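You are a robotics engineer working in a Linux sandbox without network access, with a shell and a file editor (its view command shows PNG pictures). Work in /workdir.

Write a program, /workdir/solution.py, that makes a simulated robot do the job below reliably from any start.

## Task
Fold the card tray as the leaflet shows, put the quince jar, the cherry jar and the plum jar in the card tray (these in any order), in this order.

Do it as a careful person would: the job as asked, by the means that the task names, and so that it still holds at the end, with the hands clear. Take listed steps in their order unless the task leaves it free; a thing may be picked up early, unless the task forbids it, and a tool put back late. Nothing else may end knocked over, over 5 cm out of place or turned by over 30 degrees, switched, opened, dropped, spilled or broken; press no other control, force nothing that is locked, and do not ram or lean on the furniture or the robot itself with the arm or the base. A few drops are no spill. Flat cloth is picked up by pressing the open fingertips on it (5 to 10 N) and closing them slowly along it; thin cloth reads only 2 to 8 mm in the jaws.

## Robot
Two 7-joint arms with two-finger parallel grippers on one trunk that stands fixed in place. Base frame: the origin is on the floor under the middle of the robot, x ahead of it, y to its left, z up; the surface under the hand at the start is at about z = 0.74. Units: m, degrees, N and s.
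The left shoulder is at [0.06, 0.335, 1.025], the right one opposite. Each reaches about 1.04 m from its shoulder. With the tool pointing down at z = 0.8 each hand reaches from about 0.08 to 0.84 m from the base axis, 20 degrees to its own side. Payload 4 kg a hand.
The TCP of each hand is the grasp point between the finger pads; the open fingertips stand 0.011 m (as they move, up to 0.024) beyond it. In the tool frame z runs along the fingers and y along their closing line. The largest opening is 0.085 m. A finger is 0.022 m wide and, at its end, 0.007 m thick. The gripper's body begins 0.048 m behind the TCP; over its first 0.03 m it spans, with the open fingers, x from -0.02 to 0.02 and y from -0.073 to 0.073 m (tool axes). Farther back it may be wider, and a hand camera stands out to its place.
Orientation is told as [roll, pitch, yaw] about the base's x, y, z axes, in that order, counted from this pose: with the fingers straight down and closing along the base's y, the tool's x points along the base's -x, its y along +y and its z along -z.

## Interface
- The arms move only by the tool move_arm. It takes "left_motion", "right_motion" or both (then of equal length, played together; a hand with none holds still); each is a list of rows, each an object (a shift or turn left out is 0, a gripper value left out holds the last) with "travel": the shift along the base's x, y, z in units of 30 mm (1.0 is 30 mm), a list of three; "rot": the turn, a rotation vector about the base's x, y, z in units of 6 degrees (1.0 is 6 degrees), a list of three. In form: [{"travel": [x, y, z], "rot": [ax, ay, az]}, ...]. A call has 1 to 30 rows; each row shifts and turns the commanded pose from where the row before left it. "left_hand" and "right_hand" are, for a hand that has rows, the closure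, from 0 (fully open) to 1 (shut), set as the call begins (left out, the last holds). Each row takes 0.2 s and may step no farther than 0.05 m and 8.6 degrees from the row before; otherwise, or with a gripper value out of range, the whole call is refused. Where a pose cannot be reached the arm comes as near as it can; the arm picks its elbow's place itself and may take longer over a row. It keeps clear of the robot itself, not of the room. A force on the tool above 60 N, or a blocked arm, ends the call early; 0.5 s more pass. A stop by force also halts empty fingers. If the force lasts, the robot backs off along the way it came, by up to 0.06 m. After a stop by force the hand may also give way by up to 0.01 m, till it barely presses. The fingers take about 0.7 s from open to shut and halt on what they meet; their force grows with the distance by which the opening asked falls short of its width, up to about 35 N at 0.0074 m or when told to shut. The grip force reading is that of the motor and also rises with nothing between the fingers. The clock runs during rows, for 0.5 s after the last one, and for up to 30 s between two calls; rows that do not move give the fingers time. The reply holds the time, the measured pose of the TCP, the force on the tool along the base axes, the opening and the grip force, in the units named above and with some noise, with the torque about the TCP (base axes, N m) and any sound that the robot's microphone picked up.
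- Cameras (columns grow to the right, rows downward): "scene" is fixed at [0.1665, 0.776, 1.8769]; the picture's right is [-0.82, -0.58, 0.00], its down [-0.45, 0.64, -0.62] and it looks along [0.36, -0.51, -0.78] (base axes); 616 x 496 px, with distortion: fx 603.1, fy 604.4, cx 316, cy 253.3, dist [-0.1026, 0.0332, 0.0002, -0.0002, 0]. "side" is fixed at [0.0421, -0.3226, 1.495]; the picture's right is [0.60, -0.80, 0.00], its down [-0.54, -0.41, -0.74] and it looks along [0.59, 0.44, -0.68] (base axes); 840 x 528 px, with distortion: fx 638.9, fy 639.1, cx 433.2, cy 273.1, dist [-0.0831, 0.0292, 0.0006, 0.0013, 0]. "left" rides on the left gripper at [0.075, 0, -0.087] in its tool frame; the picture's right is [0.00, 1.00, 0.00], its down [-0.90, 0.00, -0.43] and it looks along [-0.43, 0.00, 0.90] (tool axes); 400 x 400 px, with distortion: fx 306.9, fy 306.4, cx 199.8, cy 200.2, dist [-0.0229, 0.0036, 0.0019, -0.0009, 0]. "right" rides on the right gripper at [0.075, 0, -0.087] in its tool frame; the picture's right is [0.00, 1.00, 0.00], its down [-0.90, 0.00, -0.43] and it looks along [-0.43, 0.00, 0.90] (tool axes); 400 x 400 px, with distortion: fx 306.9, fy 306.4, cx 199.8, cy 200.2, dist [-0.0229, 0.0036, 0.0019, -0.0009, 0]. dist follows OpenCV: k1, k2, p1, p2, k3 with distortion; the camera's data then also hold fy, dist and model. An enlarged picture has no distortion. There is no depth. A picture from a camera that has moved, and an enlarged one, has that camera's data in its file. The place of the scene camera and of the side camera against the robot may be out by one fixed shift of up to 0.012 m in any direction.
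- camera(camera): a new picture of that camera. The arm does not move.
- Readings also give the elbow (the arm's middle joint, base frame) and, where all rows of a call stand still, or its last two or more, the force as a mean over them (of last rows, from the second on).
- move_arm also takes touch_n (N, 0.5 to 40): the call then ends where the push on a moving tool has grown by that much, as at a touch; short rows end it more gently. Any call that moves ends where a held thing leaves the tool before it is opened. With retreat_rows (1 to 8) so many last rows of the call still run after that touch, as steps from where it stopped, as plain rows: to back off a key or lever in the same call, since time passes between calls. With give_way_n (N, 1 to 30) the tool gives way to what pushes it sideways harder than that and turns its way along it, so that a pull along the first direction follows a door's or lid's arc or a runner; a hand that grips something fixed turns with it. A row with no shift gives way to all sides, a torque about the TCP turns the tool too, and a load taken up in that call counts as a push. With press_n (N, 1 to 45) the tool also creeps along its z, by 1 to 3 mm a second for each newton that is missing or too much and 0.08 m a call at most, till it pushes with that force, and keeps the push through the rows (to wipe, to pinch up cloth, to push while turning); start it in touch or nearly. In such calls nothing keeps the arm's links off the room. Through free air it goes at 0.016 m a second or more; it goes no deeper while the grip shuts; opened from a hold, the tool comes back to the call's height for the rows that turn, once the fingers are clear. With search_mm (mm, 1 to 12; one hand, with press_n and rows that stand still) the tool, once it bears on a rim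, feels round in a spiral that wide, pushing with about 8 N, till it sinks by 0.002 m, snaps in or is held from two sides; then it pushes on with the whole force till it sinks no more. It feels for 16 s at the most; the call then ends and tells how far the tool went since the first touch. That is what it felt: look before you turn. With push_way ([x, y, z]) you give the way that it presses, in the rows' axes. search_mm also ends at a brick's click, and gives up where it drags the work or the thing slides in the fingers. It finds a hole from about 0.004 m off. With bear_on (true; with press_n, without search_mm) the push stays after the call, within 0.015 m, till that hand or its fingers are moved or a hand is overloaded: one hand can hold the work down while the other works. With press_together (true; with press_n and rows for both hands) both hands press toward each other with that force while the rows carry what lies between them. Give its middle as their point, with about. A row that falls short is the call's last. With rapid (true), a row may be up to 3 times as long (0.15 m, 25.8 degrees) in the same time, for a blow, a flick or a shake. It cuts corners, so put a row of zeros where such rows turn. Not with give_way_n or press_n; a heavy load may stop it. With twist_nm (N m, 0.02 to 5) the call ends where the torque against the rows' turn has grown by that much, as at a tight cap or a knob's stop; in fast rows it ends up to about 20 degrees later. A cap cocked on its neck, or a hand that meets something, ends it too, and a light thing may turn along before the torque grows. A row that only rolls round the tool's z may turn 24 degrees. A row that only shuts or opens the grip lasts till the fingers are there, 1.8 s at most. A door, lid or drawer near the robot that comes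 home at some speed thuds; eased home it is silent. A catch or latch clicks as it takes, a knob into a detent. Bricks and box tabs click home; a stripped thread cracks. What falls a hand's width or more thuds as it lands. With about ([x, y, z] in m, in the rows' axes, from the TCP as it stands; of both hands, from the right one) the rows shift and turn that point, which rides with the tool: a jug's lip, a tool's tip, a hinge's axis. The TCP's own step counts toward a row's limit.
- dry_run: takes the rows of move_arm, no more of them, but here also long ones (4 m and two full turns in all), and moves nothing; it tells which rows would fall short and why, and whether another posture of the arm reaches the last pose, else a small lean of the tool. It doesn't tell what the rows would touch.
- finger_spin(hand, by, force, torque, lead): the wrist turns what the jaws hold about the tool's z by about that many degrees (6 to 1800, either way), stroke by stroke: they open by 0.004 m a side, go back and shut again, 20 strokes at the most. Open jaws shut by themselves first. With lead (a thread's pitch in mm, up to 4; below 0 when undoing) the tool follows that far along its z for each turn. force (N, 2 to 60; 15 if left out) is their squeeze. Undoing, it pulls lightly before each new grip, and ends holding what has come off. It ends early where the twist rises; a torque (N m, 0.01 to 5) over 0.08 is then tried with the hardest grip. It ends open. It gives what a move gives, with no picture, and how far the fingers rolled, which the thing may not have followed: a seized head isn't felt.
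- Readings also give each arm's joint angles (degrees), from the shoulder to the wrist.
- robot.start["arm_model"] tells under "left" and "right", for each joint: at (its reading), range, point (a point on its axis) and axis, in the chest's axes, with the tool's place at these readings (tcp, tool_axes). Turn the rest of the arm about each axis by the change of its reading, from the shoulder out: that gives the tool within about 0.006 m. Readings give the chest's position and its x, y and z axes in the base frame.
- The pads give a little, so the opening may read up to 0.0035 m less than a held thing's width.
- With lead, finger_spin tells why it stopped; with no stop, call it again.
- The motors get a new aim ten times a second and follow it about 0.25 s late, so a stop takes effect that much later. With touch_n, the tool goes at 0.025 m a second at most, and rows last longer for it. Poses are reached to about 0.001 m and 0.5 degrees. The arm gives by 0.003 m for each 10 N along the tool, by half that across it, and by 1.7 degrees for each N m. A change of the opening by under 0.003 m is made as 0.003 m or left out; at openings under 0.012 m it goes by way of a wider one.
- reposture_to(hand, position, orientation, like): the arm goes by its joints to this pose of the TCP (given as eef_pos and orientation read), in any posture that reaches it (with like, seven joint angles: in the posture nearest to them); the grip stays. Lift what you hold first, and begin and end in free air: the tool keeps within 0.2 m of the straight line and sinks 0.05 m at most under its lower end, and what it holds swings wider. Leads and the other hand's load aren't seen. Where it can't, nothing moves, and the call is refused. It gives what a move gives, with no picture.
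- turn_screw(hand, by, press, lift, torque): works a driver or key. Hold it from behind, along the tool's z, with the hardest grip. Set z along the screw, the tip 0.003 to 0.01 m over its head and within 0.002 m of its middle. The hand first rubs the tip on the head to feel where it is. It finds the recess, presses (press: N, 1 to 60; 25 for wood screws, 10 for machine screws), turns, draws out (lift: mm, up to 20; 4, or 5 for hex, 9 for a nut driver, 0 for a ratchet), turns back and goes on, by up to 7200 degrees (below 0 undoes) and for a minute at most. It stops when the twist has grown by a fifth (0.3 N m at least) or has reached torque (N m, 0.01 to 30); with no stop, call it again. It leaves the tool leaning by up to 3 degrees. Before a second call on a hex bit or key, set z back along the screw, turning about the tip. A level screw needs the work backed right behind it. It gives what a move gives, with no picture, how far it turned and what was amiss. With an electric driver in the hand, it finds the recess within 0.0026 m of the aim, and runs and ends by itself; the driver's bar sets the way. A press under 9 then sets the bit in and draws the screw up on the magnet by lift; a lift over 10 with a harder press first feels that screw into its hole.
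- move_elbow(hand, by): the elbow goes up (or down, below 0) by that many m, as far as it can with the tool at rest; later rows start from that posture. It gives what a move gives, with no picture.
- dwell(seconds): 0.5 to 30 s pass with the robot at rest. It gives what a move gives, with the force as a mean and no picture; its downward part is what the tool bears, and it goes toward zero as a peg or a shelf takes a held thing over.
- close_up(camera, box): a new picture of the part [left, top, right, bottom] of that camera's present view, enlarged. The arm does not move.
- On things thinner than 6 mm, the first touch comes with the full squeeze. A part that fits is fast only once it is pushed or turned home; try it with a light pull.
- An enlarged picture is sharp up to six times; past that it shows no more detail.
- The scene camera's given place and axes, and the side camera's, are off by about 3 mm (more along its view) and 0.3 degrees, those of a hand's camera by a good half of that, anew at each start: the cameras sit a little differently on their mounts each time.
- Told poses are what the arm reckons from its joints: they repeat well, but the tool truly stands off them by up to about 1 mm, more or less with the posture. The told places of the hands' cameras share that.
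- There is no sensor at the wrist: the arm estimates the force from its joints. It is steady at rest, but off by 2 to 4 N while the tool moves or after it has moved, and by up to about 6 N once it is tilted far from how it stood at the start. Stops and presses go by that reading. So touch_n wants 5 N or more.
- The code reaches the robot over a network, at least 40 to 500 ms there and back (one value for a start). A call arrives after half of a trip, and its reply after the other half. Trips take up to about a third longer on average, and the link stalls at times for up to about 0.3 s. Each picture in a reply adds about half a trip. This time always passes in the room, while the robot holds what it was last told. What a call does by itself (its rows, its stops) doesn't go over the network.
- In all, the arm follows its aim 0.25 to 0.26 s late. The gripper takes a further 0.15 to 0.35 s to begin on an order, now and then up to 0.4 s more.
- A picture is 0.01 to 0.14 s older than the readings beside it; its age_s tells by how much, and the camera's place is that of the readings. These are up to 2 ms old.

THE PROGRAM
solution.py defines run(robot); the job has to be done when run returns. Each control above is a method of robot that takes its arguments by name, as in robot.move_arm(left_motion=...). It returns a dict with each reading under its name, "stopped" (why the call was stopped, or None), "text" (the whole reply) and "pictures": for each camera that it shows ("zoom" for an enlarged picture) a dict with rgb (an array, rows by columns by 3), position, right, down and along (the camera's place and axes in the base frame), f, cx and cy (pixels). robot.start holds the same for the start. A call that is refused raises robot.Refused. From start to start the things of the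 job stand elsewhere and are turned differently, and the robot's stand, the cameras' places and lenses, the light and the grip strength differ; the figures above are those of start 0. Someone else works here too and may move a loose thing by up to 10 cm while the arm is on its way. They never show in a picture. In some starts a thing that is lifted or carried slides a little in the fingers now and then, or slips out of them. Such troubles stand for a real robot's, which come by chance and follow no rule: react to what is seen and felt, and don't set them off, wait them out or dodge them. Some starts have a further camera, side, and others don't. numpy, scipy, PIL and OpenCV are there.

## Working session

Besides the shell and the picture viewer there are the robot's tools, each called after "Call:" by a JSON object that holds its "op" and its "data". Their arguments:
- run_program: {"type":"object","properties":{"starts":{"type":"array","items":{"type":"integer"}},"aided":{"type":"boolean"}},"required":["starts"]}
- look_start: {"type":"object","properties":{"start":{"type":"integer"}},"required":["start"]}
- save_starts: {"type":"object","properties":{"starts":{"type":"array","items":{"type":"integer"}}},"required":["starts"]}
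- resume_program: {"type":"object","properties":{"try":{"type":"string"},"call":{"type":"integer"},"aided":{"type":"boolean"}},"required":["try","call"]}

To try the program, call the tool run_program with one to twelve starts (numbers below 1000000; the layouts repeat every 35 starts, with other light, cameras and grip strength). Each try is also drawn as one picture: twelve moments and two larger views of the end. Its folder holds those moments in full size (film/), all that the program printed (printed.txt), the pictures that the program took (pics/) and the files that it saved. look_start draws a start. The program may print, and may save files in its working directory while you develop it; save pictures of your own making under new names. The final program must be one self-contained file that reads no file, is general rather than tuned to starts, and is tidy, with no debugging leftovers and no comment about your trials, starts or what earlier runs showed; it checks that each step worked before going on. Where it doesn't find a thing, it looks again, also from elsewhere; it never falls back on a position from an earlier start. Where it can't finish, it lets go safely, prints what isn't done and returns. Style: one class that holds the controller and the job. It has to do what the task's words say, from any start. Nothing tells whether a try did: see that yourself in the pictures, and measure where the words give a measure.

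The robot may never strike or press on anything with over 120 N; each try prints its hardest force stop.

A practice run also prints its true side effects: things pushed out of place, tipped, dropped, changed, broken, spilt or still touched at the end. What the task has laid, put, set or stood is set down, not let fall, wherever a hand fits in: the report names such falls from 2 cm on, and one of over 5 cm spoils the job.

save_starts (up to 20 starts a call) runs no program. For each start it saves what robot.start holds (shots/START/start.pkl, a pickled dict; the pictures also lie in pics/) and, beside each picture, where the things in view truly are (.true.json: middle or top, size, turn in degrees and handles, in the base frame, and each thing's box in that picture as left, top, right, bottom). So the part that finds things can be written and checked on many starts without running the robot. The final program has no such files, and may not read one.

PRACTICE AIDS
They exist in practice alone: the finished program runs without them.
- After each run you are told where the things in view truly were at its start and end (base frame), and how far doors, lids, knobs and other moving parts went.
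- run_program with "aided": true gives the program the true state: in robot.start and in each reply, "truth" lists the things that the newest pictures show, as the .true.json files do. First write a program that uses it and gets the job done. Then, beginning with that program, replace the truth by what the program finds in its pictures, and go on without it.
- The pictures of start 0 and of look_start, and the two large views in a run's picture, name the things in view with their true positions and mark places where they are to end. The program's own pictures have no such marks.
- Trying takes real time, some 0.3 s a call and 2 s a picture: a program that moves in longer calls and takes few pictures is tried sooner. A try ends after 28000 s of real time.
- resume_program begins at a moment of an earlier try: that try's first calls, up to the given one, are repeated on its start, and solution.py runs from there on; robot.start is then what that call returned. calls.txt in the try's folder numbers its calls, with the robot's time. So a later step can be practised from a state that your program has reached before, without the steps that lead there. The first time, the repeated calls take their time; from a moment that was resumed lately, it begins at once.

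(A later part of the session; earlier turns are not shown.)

```bash
cd /workdir; ls; wc -l src/*.py; cat src/00_head.py src/20_arms.py
```

```text
__pycache__
brief
dev
geo.py
last.sh
lg
lg.sh
pics
rl
runs
rw
shots
solution.py
src
start0
view
   86 src/00_head.py
  134 src/20_arms.py
  434 src/30_vision.py
  278 src/40_fold.py
  283 src/50_jars.py
  140 src/60_job.py
 1355 total
"""Fold a roll-end card tray from its flat blank and stand three jars in it.

Lengths are millimetres and angles degrees. Places are given in the base frame's x and y, with
heights counted from the table. The tray's own axes run across it (away from the robot) and
along it; each hand works at the end on its own side. "near" and "far" are -1 and 1 across.

The card springs back, so each crease is bent well past square while the other hand holds the
blank down. A jointed model of the blank, fitted to the hand cameras' pictures, tells where the
blank lies and how far each crease stands.
"""
import re
from collections import Counter

import cv2
import numpy as np
from scipy import ndimage
from scipy.spatial.transform import Rotation

SIDE = {"left": 1, "right": -1}
OTHER = {"left": "right", "right": "left"}
NEAR, FAR = -1, 1
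TABLE_TOP = np.array([0.0, 0.0, 740.0])

TOOL_DOWN = np.diag([-1.0, 1.0, -1.0])
FULL_OPEN, NARROW_OPEN = 85.0, 66.0
WRIST_TO_TIP = 335.0
WRIST_REACH = 712.0
EASY_POSTURE = [-10, 28, -45, 82, 20, 80, 100]
JOINT_STIFFNESS = np.array([1500, 1000, 900, 1600, 400, 400, 1500])
HAND_OUTLINE = np.array([(x, side * y, z) for side in (1, -1) for x, y, z in
                         ((11, 52, 0), (-11, 52, 0), (0, 73, -70), (-53, 25, -110), (97, 25, -110), (-35, 35, -230))])

CARD = 2.8
WALL_CREASE, WALL_HEIGHT, EAR_CREASE = 66.5, 63.5, 120.0
OUTER_CREASE, TOP_CREASE, INNER_CREASE, FLAP_END = 123.3, 186.3, 193.1, 254.0
CREASES = ("wall", "ear", "outer", "top", "inner")
EAR_OUTLINE = [(127.7, 120), (126.3, 155), (112, 181.5), (69.7, 181.5), (69.7, 120)]
# The outer, top and inner creases of a rolled end: shut, or sprung open by more or less.
ROLLED_SHAPES = [(90.0, 90.0, 90.0), (88.0, 58.0, 85.0), (48.0, 48.0, 66.0), (48.0, 48.0, 46.0), (48.0, 48.0, 26.0)]
WORK_FROM_EDGE, WORK_ASIDE = 116.0, 70.0

JAR_RADIUS, JAR_HEIGHT, LID_RADIUS, GRIP_HEIGHT = 27.0, 72.0, 24.0, 48.0
JAR_PITCH = 70.0
JARS = ("quince", "cherry", "plum")
# A lying jar from above, as bands of (weight of strong colour, span toward the lid, span from the axis).
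LYING_PATTERN = [(1.0, (27.5, 35.5), (0, 22)), (0.8, (-28, 19), (0, 21)), (-0.9, (21.5, 25.5), (10, 26)),
                 (-0.5, (-36, 40), (26, 33)), (-0.3, (39, 46), (0, 26)), (-0.3, (-42, -34), (0, 26))]

MAP_CELL = 2.0
MAP = np.stack(np.meshgrid(np.arange(200, 1000, MAP_CELL), np.arange(-800, 800, MAP_CELL), indexing="ij"), -1)


def turn(axis, angle):
    return Rotation.from_euler(axis, angle, degrees=True).as_matrix()


def cos_sin(angle):
    return np.cos(np.radians(angle)), np.sin(np.radians(angle))


class TrayJob:
    def __init__(self, robot):
        self.robot = robot
        self.reply = robot.start
        self.aim = {hand: self.pose(hand) for hand in SIDE}
        self.clicks = 0
        self.holds = {}
        self.held_at = None
        self.carrying = None
        self.taken_from = None
        self.table_colour = {}
        self.panels = self.blank_panels()
        self.state = {name: 0.0 for panel in self.panels for _, _, name in panel["hinges"]}
        self.state.update({name: 0.0 for name in ("x", "y", "yaw")})
        self.state.update({("mount", hand, index): 0.0 for hand in SIDE for index in range(6)})
        self.jars = {}
        self.fallen = set()
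        self.loaded_jars = set()
        self.locked = set()
        self.tries = Counter()
        self.lost = True
        self.calibrated = False
        self.table_edge = None
        self.clearance = None
        self.bare = None

    # ------------------------------------------------------------------ arms

    def pose(self, hand):
        """The measured TCP pose as (position, rotation)."""
        angles = self.reply[hand + "_orientation"]
        return np.array(self.reply[hand + "_eef_pos"]) * 1000 - TABLE_TOP, turn("xyz", angles) @ TOOL_DOWN

    def opening(self, hand):
        return self.reply[hand + "_grip_width"] * 1000

    def force(self, hand):
        return np.array(self.reply[hand + "_contact_force"])

    @staticmethod
    def finger_length(width):
        """How far the fingertips stand beyond the TCP at this opening."""
        return np.interp(width, [0, 20, 40, 60, 75, 85], [24.7, 24.4, 22.7, 19.2, 15.2, 11.7])

    def fingertip(self, hand):
        position, rotation = self.pose(hand)
        return position + rotation[:, 2] * self.finger_length(self.opening(hand))

    def tip_at(self, point, rotation, width=0.0, offset=0.0):
        """The TCP pose that puts the fingertips, or a point offset along their closing line, there."""
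        return np.asarray(point) - rotation @ [0, offset, self.finger_length(width)], rotation

    def loaded(self, hand, pose, push, width=0.0):
        """The pose to command so that the yielding arm stands at this pose while it pushes so."""
        model = self.robot.start["arm_model"][hand]
        changes = np.radians(np.array(self.reply[hand + "_joint angles"]) - model["at"])
        spin, shift, points, axes = np.eye(3), np.zeros(3), [], []
        for point, axis, change in zip(np.array(model["point"]), np.array(model["axis"]), changes):
            points.append(spin @ point + shift)
            axes.append(spin @ axis)
            joint = Rotation.from_rotvec(axis * change).as_matrix()
            spin, shift = spin @ joint, shift + spin @ (point - joint @ point)
        arms = spin @ model["tcp"] + shift - np.array(points)
        jacobian = np.vstack([np.cross(axes, arms).T, np.transpose(axes)])
        position, rotation = pose
        along, force = rotation[:, 2], -np.asarray(push, float)
        torque = np.cross(along * self.finger_length(width) / 1000, force)
        give = jacobian @ (jacobian.T @ np.r_[force, torque] / JOINT_STIFFNESS)
        sag = give[:3] * 1000 + 0.11 * force + 0.15 * along * (along @ force)
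        return position - sag, Rotation.from_rotvec(-give[3:] - 0.008 * torque).as_matrix() @ rotation

    @staticmethod
    def subdivide(start, waypoints, step):
        """Poses from start through the waypoints, close enough together to be one row each."""
        route = []
        for goal in waypoints:
            shift = goal[0] - start[0]
            spin = Rotation.from_matrix(goal[1] @ start[1].T).as_rotvec()
            count = int(np.ceil(max(np.linalg.norm(shift) / step, np.degrees(np.linalg.norm(spin)) / 8, 1)))
            for part in np.arange(1, count + 1) / count:
                route.append((start[0] + shift * part, Rotation.from_rotvec(spin * part).as_matrix() @ start[1]))
            start = goal
        return route

    def listen(self, reply):
        """Count the clicks of tabs going home that this reply tells of."""
        self.clicks += " ".join(re.findall(r"heard:.*", reply["text"])).count("click")
        return reply

    def send(self, routes, widths, touch):
        """One move_arm call along these routes; returns why it stopped, if it did."""
        call = {} if touch is None else {"touch_n": touch}
        for hand, route in routes.items():
            rows = []
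            for position, rotation in route:
                spin = Rotation.from_matrix(rotation @ self.aim[hand][1].T).as_rotvec()
                rows.append({"travel": ((position - self.aim[hand][0]) / 30).tolist(),
                             "rot": (np.degrees(spin) / 6).tolist()})
                self.aim[hand] = position, rotation
            call[hand + "_motion"] = rows
            if hand in widths:
                call[hand + "_hand"] = float(np.clip(1 - widths[hand] / FULL_OPEN, 0, 1))
        self.reply = self.listen(self.robot.move_arm(**call))
        if self.reply["stopped"]:
            self.settle(*SIDE)
        for hand in routes:
            if hand + " hand out of reach" in self.reply["text"]:
                self.settle(hand)
                raise RuntimeError(f"the {hand} hand fell short of a pose")
        return self.reply["stopped"]

    def move(self, paths, step=40.0, widths=None, pause=0, touch=None):
        """Lead the hands through their waypoints together; True if a touch ended the move.

        A stop lets both arms go slack. Where it only means that springy card has left the
        fingers, the move goes on and the other hand takes up its hold again.
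        """
        widths = widths or {}
        paths = {**{hand: [self.aim[hand]] for hand in widths}, **paths}
        before = dict(self.aim)
        routes = {hand: self.subdivide(self.aim[hand], path, step) for hand, path in paths.items()}
        length = max(map(len, routes.values())) + pause
        routes = {hand: route + route[-1:] * (length - len(route)) for hand, route in routes.items()}
        for _ in range(length + 5):
            stop = self.send({hand: route[:30] for hand, route in routes.items()}, widths, touch)
            if not stop:
                routes = {hand: route[30:] for hand, route in routes.items()}
                if not any(routes.values()):
                    return False
            elif "left the tool" in stop and not self.carrying:
                row = re.search(r"row (\d+)", stop)
                done = min(int(row.group(1)) if row else 30, max(map(len, routes.values()))) - 1
                rest = {hand: routes[hand][done:] if hand in routes else [before[hand]] for hand in SIDE}
                routes = {hand: self.subdivide(self.aim[hand], path, 45) for hand, path in rest.items()}
                length = max(map(len, routes.values())) + 1
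                routes = {hand: route + route[-1:] * (length - len(route)) for hand, route in routes.items()}
            elif touch is not None and "as much as was asked" in stop:
                return True
            else:
                raise RuntimeError("a move was stopped: " + stop)
        raise RuntimeError("a move kept being stopped")

    def go(self, hand, *waypoints, step=40.0, width=None, pause=0, touch=None):
        widths = None if width is None else {hand: width}
        return self.move({hand: list(waypoints)} if waypoints else {}, step, widths, pause, touch)

    def take_posture(self):
        """Bring both arms, elbows out, to the posture in which the wrists have most room to turn."""
        for hand in sorted(SIDE, key=lambda hand: SIDE[hand] * self.aim[hand][0][1]):
            position, rotation = self.upright(hand, 470, SIDE[hand] * 280, 280, 45)
            self.rise(hand, height=240)
            self.reply = self.robot.reposture_to(hand=hand, position=((position + TABLE_TOP) / 1000).tolist(),
                                                 orientation=[0, 0, SIDE[hand] * 45], like=EASY_POSTURE)
            self.settle(hand)

    def settle(self, *hands):
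        """Take the measured poses of hands that bear no load as the commanded ones."""
        for hand in hands:
            self.aim[hand] = self.pose(hand)
```

```bash
cd /workdir; cat src/30_vision.py
```

```text
    # ------------------------------------------------------------------ pictures

    def snap(self, hand):
        """A picture of the hand's camera, undistorted, with its colours as log ratios to the table's."""
        picture = self.listen(self.robot.camera(camera=hand))["pictures"][hand]
        lens = np.array([[picture["f"], 0, picture["cx"]], [0, picture.get("fy", picture["f"]), picture["cy"]], [0, 0, 1]])
        rgb = np.asarray(picture["rgb"], np.float32)
        maps = cv2.initUndistortRectifyMap(lens, np.array(picture.get("dist", np.zeros(5))), None, lens,
                                           rgb.shape[1::-1], cv2.CV_32FC1)
        rgb = cv2.remap(rgb, *maps, cv2.INTER_LINEAR, borderMode=cv2.BORDER_REPLICATE)
        red, green, blue = np.moveaxis(np.log(cv2.GaussianBlur(rgb, (0, 0), 0.7) + 2), -1, 0)
        colour = np.dstack([green - red, blue - green, green])
        wood = (colour[..., 1] < -0.28) & (abs(colour[..., 0] + 0.1) < 0.2) & (green > 3.8)
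        if wood.mean() > 0.03:
            self.table_colour[hand] = np.median(colour[wood], axis=0)
        colour -= self.table_colour.get(hand, [-0.12, -0.43, 5.0])
        greyness = ndimage.uniform_filter(colour[..., 1] - 0.3 * np.maximum(colour[..., 0], 0), 3)
        known = (greyness < 0.2) & (colour[..., 0] > -0.3)
        return {"hand": hand, "lens": lens, "colour": colour,
                "position": np.array(picture["position"]) * 1000 - TABLE_TOP,
                "axes": np.array([picture["right"], picture["down"], picture["along"]]),
                "card": np.clip((colour[..., 0] - 0.12) / 0.3, 0, 1).astype(np.float32),
                "known": ndimage.minimum_filter(known, 3).astype(np.float32)}

    def without_jars(self, view):
        """This view with nothing known behind the jars."""
        known = view["known"].copy()
        for name, place in self.jars.items():
            rim = place + (JAR_RADIUS + (30 if name in self.fallen else 4)) * np.transpose(cos_sin(np.arange(0, 360, 30)))
            outline = self.project(view, np.array([[*point, height] for point in rim for height in (0, JAR_HEIGHT)]))
            cv2.fillConvexPoly(known, cv2.convexHull(np.clip(outline, -9999, 9999).astype(np.int32)), 0)
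        return {**view, "known": known}

    @staticmethod
    def camera(view, state):
        """The camera's place and axes, corrected for how it sits on its mount."""
        mount = np.array([state["mount", view["hand"], index] for index in range(6)])
        axes = Rotation.from_rotvec(mount[3:], degrees=True).as_matrix() @ view["axes"]
        return view["position"] + mount[:3] @ view["axes"], axes

    def project(self, view, points):
        position, axes = self.camera(view, self.state)
        rays = (points - position) @ axes.T @ view["lens"].T
        return rays[..., :2] / np.maximum(rays[..., 2:], 1)

    def top_view(self, view, image, height=0.0, grid=MAP):
        """An image of this view, redrawn on a level grid of places at that height."""
        pixels = self.project(view, np.dstack([grid, np.full(grid.shape[:2], height)]))
        return cv2.remap(image.astype(np.float32), pixels.astype(np.float32), None, cv2.INTER_LINEAR)

    @staticmethod
    def unhidden(view):
        """Where the hand's own shut fingers leave the picture free."""
        down, right = np.indices(view["card"].shape) / len(view["card"])
        return (down < 0.55) | ((down < 0.73) & (abs(right - 0.5) > 0.16))

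    # ------------------------------------------------------------------ the model of the blank

    @staticmethod
    def blank_panels():
        """Each panel's flat outline, its cut edges, and its hinges from the outermost inward."""
        panels = []

        def add(outline, cuts, hinges, mirror):
            rim = np.array(outline, float)
            strips = []
            for index in cuts:
                start, end = rim[index], rim[(index + 1) % len(rim)]
                marks = np.linspace(start, end, int(np.linalg.norm(end - start) / 15) + 2)
                for a, b in zip(marks, marks[1:]):
                    strips.append([[*a, -1], [*b, -1], [*b, 1], [*a, 1]])
            slab = np.array([[*corner, face] for corner in rim for face in (-1, 1)])
            thickness = [1, 1, CARD / 2]
            panels.append({"slab": slab * thickness, "strips": np.reshape(strips, (-1, 4, 3)) * thickness,
                           "low": rim.min(0), "high": rim.max(0), "hinges": hinges, "mirror": (*mirror, 1, 1)})

        def band(half, start, end, taper=0.0):
            return [(half, start), (half - taper, end), (taper - half, end), (-half, start)]

        add(band(WALL_CREASE, -OUTER_CREASE, OUTER_CREASE), [], [], (1, 1))
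        for across in (NEAR, FAR):
            wall, edge = (0, WALL_CREASE, ("wall", across)), WALL_CREASE + WALL_HEIGHT
            add([(edge, -EAR_CREASE), (edge, EAR_CREASE), (WALL_CREASE, EAR_CREASE), (WALL_CREASE, -EAR_CREASE)],
                [0], [wall], (across, 1))
            for hand, side in SIDE.items():
                add(EAR_OUTLINE, range(4), [(1, EAR_CREASE, ("ear", hand, across)), wall], (across, side))
        for hand, side in SIDE.items():
            chain = [(1, INNER_CREASE, ("inner", hand)), (1, TOP_CREASE, ("top", hand)), (1, OUTER_CREASE, ("outer", hand))]
            add(band(67.5, OUTER_CREASE, TOP_CREASE), [0, 2], chain[2:], (1, side))
            add(band(63.7, TOP_CREASE, INNER_CREASE), [0, 2], chain[1:], (1, side))
            add(band(63.7, INNER_CREASE, FLAP_END, 2.7), [0, 1, 2], chain, (1, side))
        return panels

    def place_panels(self, state):
        """For each panel the matrix that takes its flat coordinates to the table's."""
        floor = np.eye(4)
        floor[:3, :3], floor[:3, 3] = turn("z", state["yaw"]), (state["x"], state["y"], CARD / 2)
        matrices = []
        for panel in self.panels:
            matrix = np.eye(4)
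            for axis, crease, name in panel["hinges"]:
                c, s = cos_sin(state[name])
                hinge = np.eye(4)
                hinge[axis, [axis, 2, 3]], hinge[2, [axis, 2, 3]] = (c, -s, crease * (1 - c)), (s, c, -crease * s)
                matrix = hinge @ matrix
            matrices.append(floor * panel["mirror"] @ matrix)
        return matrices

    def visible_strips(self, view, state):
        """For each panel, which pieces of its brown cut edges this view sees."""
        matrices = self.place_panels(state)
        inverses = np.linalg.inv(matrices)
        eyes = inverses @ np.r_[self.camera(view, state)[0], 1]
        low, high = (np.array([panel[key] for panel in self.panels])[:, None] for key in ("low", "high"))
        shown = []
        for index, panel in enumerate(self.panels):
            middles, run = panel["strips"].mean(1), panel["strips"][:, 1] - panel["strips"][:, 0]
            facing = np.cross(eyes[index, :3] - middles, run)[:, 2] > 0
            points = np.c_[middles, np.ones(len(middles))] @ np.swapaxes(inverses @ matrices[index], 1, 2)
            sight = eyes[:, None] - points
            share = -points[..., 2:3] / (sight[..., 2:3] + 1e-9)
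            hits = points[..., :2] + share * sight[..., :2]
            hidden = ((hits > low) & (hits < high) & (share > 0.003) & (share < 1)).all(-1)
            shown.append(facing & ~np.delete(hidden, index, 0).any(0))
        return shown

    def draw(self, view, state, shown, shrink):
        """How much of each pixel of the shrunk picture the card's green faces would cover."""
        position, axes = self.camera(view, state)
        size = np.array(view["card"].shape) // shrink
        canvas = np.zeros(size * 3, np.uint8)
        strips = []
        for panel, matrix, seen in zip(self.panels, self.place_panels(state), shown):
            points = np.vstack([panel["slab"], panel["strips"][seen].reshape(-1, 3)])
            rays = (points @ matrix[:3, :3].T + matrix[:3, 3] - position) @ axes.T @ view["lens"].T
            pixels = (rays[:, :2] / np.maximum(rays[:, 2:], 20) + 0.5) * 3 / shrink - 0.5
            pixels = np.round(pixels * 16).astype(np.int32)
            cv2.fillConvexPoly(canvas, cv2.convexHull(pixels[:len(panel["slab"])]), 255, shift=4)
            strips.extend(pixels[len(panel["slab"]):].reshape(-1, 4, 2))
        for strip in strips:
            cv2.fillConvexPoly(canvas, strip, 0, shift=4)
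        return cv2.resize(canvas, size[::-1], interpolation=cv2.INTER_AREA).astype(np.float32) / 255

    def mismatch(self, views, state, shrink, shown=None):
        """The blurred differences between model and pictures, as one vector."""
        parts = []
        for index, view in enumerate(views):
            if shrink not in view:
                view[shrink] = [cv2.resize(image, None, fx=1 / shrink, fy=1 / shrink, interpolation=cv2.INTER_AREA)
                                for image in (view["known"], view["known"] * view["card"])]
            known, card = view[shrink]
            drawn = self.draw(view, state, shown[index] if shown else self.visible_strips(view, state), shrink)
            parts.append(cv2.GaussianBlur(drawn * known - card, (0, 0), 1.3)[::2, ::2].ravel() * 2.5)
        return np.concatenate(parts)

    def scan(self, views, name, values, shrink=2):
        """Set one number of the state to the best of these values; without evidence it stays."""
        values = np.r_[self.state[name], values]
        costs = np.array([np.sum(self.mismatch(views, {**self.state, name: value}, shrink) ** 2) for value in values])
        self.state[name] = values[np.argmin(costs + 0.2 * abs(values - values[0]))]

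    def refine(self, views, spreads, shrinks=(4, 2, 1)):
        """Fit the named numbers of the state to the pictures, each held by its expected spread."""
        names = list(spreads)
        units = np.array([0.25 if name == "yaw" or (name[0] == "mount" and name[2] > 2) else 1.2 for name in names])
        weights = 1 / np.array([spreads[name] for name in names], float) ** 2
        expected = np.array([self.state[name] for name in names])
        values = expected.copy()

        def state_at(numbers):
            return {**self.state, **dict(zip(names, numbers))}

        for shrink in shrinks:
            steps = units * shrink
            for _ in range(8):
                shown = [self.visible_strips(view, state_at(values)) for view in views]
                error = self.mismatch(views, state_at(values), shrink, shown)
                slopes = np.array([self.mismatch(views, state_at(values + change), shrink, shown) - error
                                   for change in np.diag(steps)]) / steps[:, None]
                change = -np.linalg.solve(slopes @ slopes.T + np.diag(weights), slopes @ error + weights * (values - expected))
                trials = [values + change * share for share in (0, 0.5, 1, 2, 4)]
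                costs = [np.sum(self.mismatch(views, state_at(trial), shrink, shown) ** 2)
                         + weights @ (trial - expected) ** 2 for trial in trials]
                values, last = trials[np.argmin(costs)], values
                if np.max(abs(values - last) / steps) < 0.25:
                    break
        self.state = state_at(values)

    def misfit(self, views):
        """The area in which model and pictures clearly disagree, as a share of the model's."""
        covered = wrong = 0.0
        for view in views:
            drawn = self.draw(view, self.state, self.visible_strips(view, self.state), 1)
            differ = (abs(drawn - view["card"]) * view["known"] > 0.6) & (ndimage.maximum_filter(drawn, 61) > 0)
            covered += (drawn * view["known"]).sum()
            wrong += ndimage.binary_opening(differ, np.ones((3, 3))).sum()
        return wrong / covered if covered > 3000 else 1.0

    def locate_blank(self, views):
        """Search the whole table for the blank, in the shape that it is known to have."""
        evidence = sum(self.top_view(view, (2 * view["card"] - 1) * view["known"]) for view in views)
        evidence = np.clip(evidence, -1, 1)[::3, ::3]
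        best = -np.inf
        for yaw in range(-60, 61, 3):
            outline = np.zeros((101, 101), np.float32)
            for panel, matrix in zip(self.panels, self.place_panels({**self.state, "x": 0, "y": 0, "yaw": yaw})):
                corners = (panel["slab"] @ matrix[:3, :3].T + matrix[:3, 3])[:, 1::-1] / (3 * MAP_CELL) + 50
                cv2.fillConvexPoly(outline, cv2.convexHull(np.round(corners).astype(np.int32)), 1)
            score = cv2.filter2D(evidence, -1, outline, borderType=cv2.BORDER_CONSTANT)
            if score.max() > best:
                best = score.max()
                x, y = MAP[::3, ::3][np.unravel_index(score.argmax(), score.shape)]
                found = {"x": x, "y": y, "yaw": float(yaw)}
        self.state.update(found)

    def free_creases(self):
        """The creases that no locked end holds square."""
        return [name for name in self.state if name[0] in CREASES
                and not (self.locked if name[0] == "wall" else name[1] in self.locked)]

    def likely_shapes(self):
        """The noted state, and the same with each bent but unlocked flap shut or sprung open."""
        shapes = [self.state]
        for hand in set(SIDE) - self.locked:
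            if self.state["top", hand] + self.state["inner", hand] > 60:
                shapes += [{**self.state, ("outer", hand): outer, ("top", hand): top, ("inner", hand): inner}
                           for outer, top, inner in ROLLED_SHAPES]
        return shapes

    def fit_tray(self, views, changed=None):
        """Update the tray's place and creases; changed maps the creases just worked to their ranges.

        If the fit leaves a misfit, the other bent creases are searched too, and then the whole table.
        """
        views = [self.without_jars(view) for view in views]
        before = min(self.likely_shapes(), key=lambda state: np.sum(self.mismatch(views, state, 2) ** 2))
        bent = {name: (max(before[name] - 28, 0), before[name] + 28) for name in self.free_creases() if abs(before[name]) > 5}
        changed, fits = changed or {}, []
        for ranges, lost in ((changed, False), ({**bent, **changed}, False), (changed, True), ({**bent, **changed}, True)):
            self.state = dict(before)
            place = {"x": 0.4, "y": 0.4, "yaw": 0.2} if self.holds and not lost else {"x": 20, "y": 20, "yaw": 5}
            if lost:
                self.locate_blank(views)
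            for sweep in range(2):
                if sweep or lost:
                    self.refine(views, place, (4,))
                for name, (low, high) in ranges.items():
                    self.scan(views, name, np.arange(low, high + 1, 4.0))
            self.refine(views, {**place, **dict.fromkeys(bent, 4), **dict.fromkeys(ranges, 12)})
            fits.append((self.misfit(views), self.state))
            if min(misfit for misfit, _ in fits) < (0.004 if len(fits) == 1 else 0.01):
                break
        misfit, state = min(fits, key=lambda fit: fit[0])
        self.state = state if misfit < 0.02 else before
        return misfit < 0.02

    # ------------------------------------------------------------------ jars and table

    def spot_jar(self, name, views):
        """Where the round lid of this jar shows best, at the height of a standing jar."""
        reach = int(LID_RADIUS * 1.4 / MAP_CELL)
        radius = np.hypot(*np.mgrid[-reach:reach + 1, -reach:reach + 1]) * MAP_CELL
        disc = np.clip((LID_RADIUS - radius) / MAP_CELL + 0.5, 0, 1)
        ring = np.clip((LID_RADIUS * 1.35 - radius) / MAP_CELL, 0, 1) - disc
        kernel = (disc / disc.sum() - 0.6 * ring / ring.sum()).astype(np.float32)
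        sightings = []
        for view in views:
            tinted = self.tinted(name, view)
            if tinted.sum() < 200:
                continue
            brightness = view["colour"][..., 2]
            lid = tinted * np.clip((brightness - np.percentile(brightness[tinted], 75)) / 0.15 + 2, 0, 1)
            score = cv2.GaussianBlur(cv2.filter2D(self.top_view(view, lid, JAR_HEIGHT), -1, kernel), (0, 0), 1)
            if score.max() > 0.7:
                peak = np.maximum(score - (score.max() - 0.06), 0)
                sightings.append((score.max(), np.tensordot(peak, MAP, 2) / peak.sum()))
        return max(sightings, key=lambda sighting: sighting[0])[1] if sightings else None

    def lid_at(self, hand, place):
        """Whether a new picture shows a lid at this place; it may lie in the hand's shadow."""
        view = self.snap(hand)
        offsets = np.moveaxis(np.mgrid[-22:23:2, -22:23:2], 0, -1)
        tinted = (view["colour"][..., 0] < -0.12) | (view["colour"][..., 1] > 0.6)
        cover = self.top_view(view, tinted, JAR_HEIGHT, place + offsets)
        return cover[np.linalg.norm(offsets, axis=-1) < 22].mean() > 0.78

    @staticmethod
    def tinted(name, view):
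        """The pixels that have this jar's colour."""
        green, blue = view["colour"][..., 0], view["colour"][..., 1]
        tests = {"quince": (green < -0.2) & (blue < 0.1), "cherry": (green < -0.45) & (blue >= 0.1) & (blue < 0.7),
                 "plum": (green < 0.02) & (blue > 0.65)}
        return ndimage.binary_opening(tests[name], np.ones((5, 5)))

    def note_jars(self, views):
        """Note the places of the jars that these views show; returns their names."""
        found = {name: place for name in JARS if (place := self.spot_jar(name, views)) is not None}
        self.jars.update(found)
        self.fallen -= set(found)
        return set(found)

    def note_fallen(self, name, views):
        """Note roughly where the colour of a jar that shows no upright lid lies on the table."""
        evidence = sum(self.top_view(view, self.tinted(name, view), JAR_RADIUS) for view in views)
        evidence = ndimage.gaussian_filter(evidence * (self.bare & (self.clearance > 10)), 8)
        if evidence.max() < 0.15:
            return False
        self.jars[name] = MAP[np.unravel_index(evidence.argmax(), evidence.shape)]
        self.fallen.add(name)
        return True

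    def match_fallen(self, view, place):
        """The best match for a lying jar near this place, as (score, bearing of its lid, its middle)."""
        offsets = np.moveaxis(np.mgrid[-90:91, -90:91], 0, -1)
        green, blue = view["colour"][..., 0], view["colour"][..., 1]
        strength = self.top_view(view, np.hypot(green, blue) * (green < 0.08), 38, place + offsets)
        strength = np.minimum(strength / max(np.percentile(strength[40:-40, 40:-40], 96), 0.3), 1)
        matches = []
        for heading in range(0, 360, 4):
            along, across = np.moveaxis(self.in_frame(offsets[32:-32, 32:-32], np.array([0, 0, heading])), -1, 0)
            kernel = np.zeros(along.shape, np.float32)
            for weight, (low, high), (inner, outer) in LYING_PATTERN:
                band = (along > low) & (along < high) & (abs(across) >= inner) & (abs(across) < outer)
                kernel[band] += weight / band.sum()
            score = cv2.filter2D(strength, -1, kernel, borderType=cv2.BORDER_CONSTANT)[40:-40, 40:-40]
            matches.append((score.max(), heading, place + offsets[40:-40, 40:-40][np.unravel_index(score.argmax(), score.shape)]))
        return max(matches, key=lambda match: match[0])

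    def map_table(self, views):
        """Find the table's front edge, its bare top, and how far each place is from tall things."""
        bare, seen = np.zeros((2, *MAP.shape[:2]), bool)
        edges = []
        for view in views:
            wood = (abs(view["colour"][..., 0]) < 0.14) & (view["colour"][..., 1] < 0.15)
            wood = ndimage.binary_opening(self.top_view(view, ndimage.median_filter(wood, 3)) > 0.5, np.ones((5, 5)))
            free = self.top_view(view, self.unhidden(view)) > 0.99
            bare, seen = bare | wood, seen | free
            fronts = np.argmax(wood, axis=0)
            fronts = MAP[fronts[wood.any(0) & free[np.maximum(fronts - 4, 0), np.arange(len(fronts))]], 0, 0]
            fronts = fronts[fronts < view["position"][0] - 30]
            if len(fronts) > 50:
                edges.append(np.percentile(fronts, 25) - MAP_CELL)
        if len(edges) < 2:
            return False
        self.table_edge = np.median(edges)
        loose = self.on_blank(MAP, self.frame(), 15)
        for place in self.jars.values():
            loose |= np.linalg.norm(MAP - place, axis=-1) < 2 * JAR_RADIUS
        self.bare = bare | loose
        tall = seen & ~self.bare & (MAP[..., 0] > self.table_edge + 10)
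        tall = ndimage.binary_opening(tall, np.ones((15, 15)))
        self.clearance = ndimage.distance_transform_edt(~tall) * MAP_CELL
        return True

    def room_at(self, places):
        """The distance from these places to the nearest tall thing or side of the table."""
        cells = np.clip(np.round((places[..., :2] - MAP[0, 0]) / MAP_CELL), 0, np.array(MAP.shape[:2]) - 1).astype(int)
        return self.clearance[cells[..., 0], cells[..., 1]]

    def frame(self):
        return np.array([self.state["x"], self.state["y"], self.state["yaw"]])

    @staticmethod
    def in_frame(places, frame):
        """Places as distances (across, along) from the middle of a tray that lies so."""
        return (places - frame[:2]) @ turn("z", frame[2])[:2, :2]

    def on_blank(self, places, frame, margin):
        across, along = np.moveaxis(abs(self.in_frame(places, frame)) - margin, -1, 0)
        return ((across < WALL_CREASE + WALL_HEIGHT) & (along < TOP_CREASE)) | ((across < 68) & (along < FLAP_END))

    def upright(self, hand, x, y, height, yaw=0.0):
        """The shut hand pointing down at a place of the base frame; it leans only where its reach demands."""
        rotation = turn("z", SIDE[hand] * max(yaw, -5)) @ TOOL_DOWN
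        lean = np.clip((12 - self.spare_reach(hand, *self.tip_at((x, y, height), rotation))) / 5, 0, 20)
        return self.tip_at((x, y, height + 12 * cos_sin(lean)[1]), turn("y", -lean) @ rotation)

    def overhead(self, hand, across, along, height, yaw=0.0):
        """The shut hand in the air over this place of the tray, turned with it as far as the wrist allows."""
        x, y = turn("z", self.state["yaw"])[:2, :2] @ [across, SIDE[hand] * along] + self.frame()[:2]
        return self.upright(hand, x, y, height, yaw + SIDE[hand] * self.state["yaw"])

    def survey(self):
        """Look the table over from above until its edge, the blank and all jars are found."""
        rounds = [[(390, 170, 0), (590, 170, 90), (590, 410, 90)],
                  [(620, 300, 20), (600, 110, 0), (440, 450, 60)],
                  [(450, 280, 30), (470, 170, 90), (640, 520, 70)]]
        views = []
        unsure = dict.fromkeys(self.free_creases(), (0, 104)) if self.calibrated else {}
        self.take_posture()
        for stations in rounds:
            for x, y, yaw in stations:
                self.move({hand: [self.upright(hand, x, side * y, 320, yaw)] for hand, side in SIDE.items()},
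                          widths=dict.fromkeys(SIDE, 0))
                views += [self.snap(hand) for hand in SIDE]
            missing = set(JARS) - self.note_jars(views)
            if self.bare is not None:
                missing = {name for name in missing if not self.note_fallen(name, views)}
            if missing and stations is not rounds[-1]:
                continue
            self.jars = {name: place for name, place in self.jars.items() if name not in missing}
            if self.fit_tray(views, unsure) and (self.bare is not None or self.map_table(views)):
                self.lost = False
                return
        raise RuntimeError("the table's edge or the blank is not to be found")

    def calibrate(self):
        """Learn how the cameras sit on their mounts from views of the flat blank at two turns."""
        views = []
        for station in ((-90, 150, 270, 0), (0, 170, 200, 90), (-60, 150, 170, 20)):
            self.move({hand: [self.overhead(hand, *station)] for hand in SIDE}, widths=dict.fromkeys(SIDE, 0))
            views += [self.snap(hand) for hand in SIDE]
        if not self.fit_tray(views):
            raise RuntimeError("the blank is not where it was seen")
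        spreads = {("mount", hand, index): 2.0 if index < 3 else 0.2 for hand in SIDE for index in range(6)}
        self.refine([self.without_jars(view) for view in views], {"x": 20, "y": 20, "yaw": 5, **spreads}, (2, 1))
        self.calibrated = True

    def look(self, hand, changed=None):
        """Fit the tray to views of this hand's end of it, with further views if they don't match."""
        views = []
        self.rise(hand)
        for stations in (((0, 140, 220, 90), (-70, 180, 270, 0)), ((-30, 250, 310, 45), (-130, 140, 310, 0))):
            for station in stations:
                self.go(hand, self.overhead(hand, *station), width=0)
                views.append(self.snap(hand))
            standing = self.note_jars(views)
            if self.fit_tray(views, changed):
                if self.holds and np.any(abs(self.frame() - self.held_at) > [12, 12, 6]):
                    raise RuntimeError("the tray has moved from under the hand that holds it")
                self.settle(hand)
                return standing
        raise RuntimeError("the tray is not where it was, or not in the shape it should have")
```

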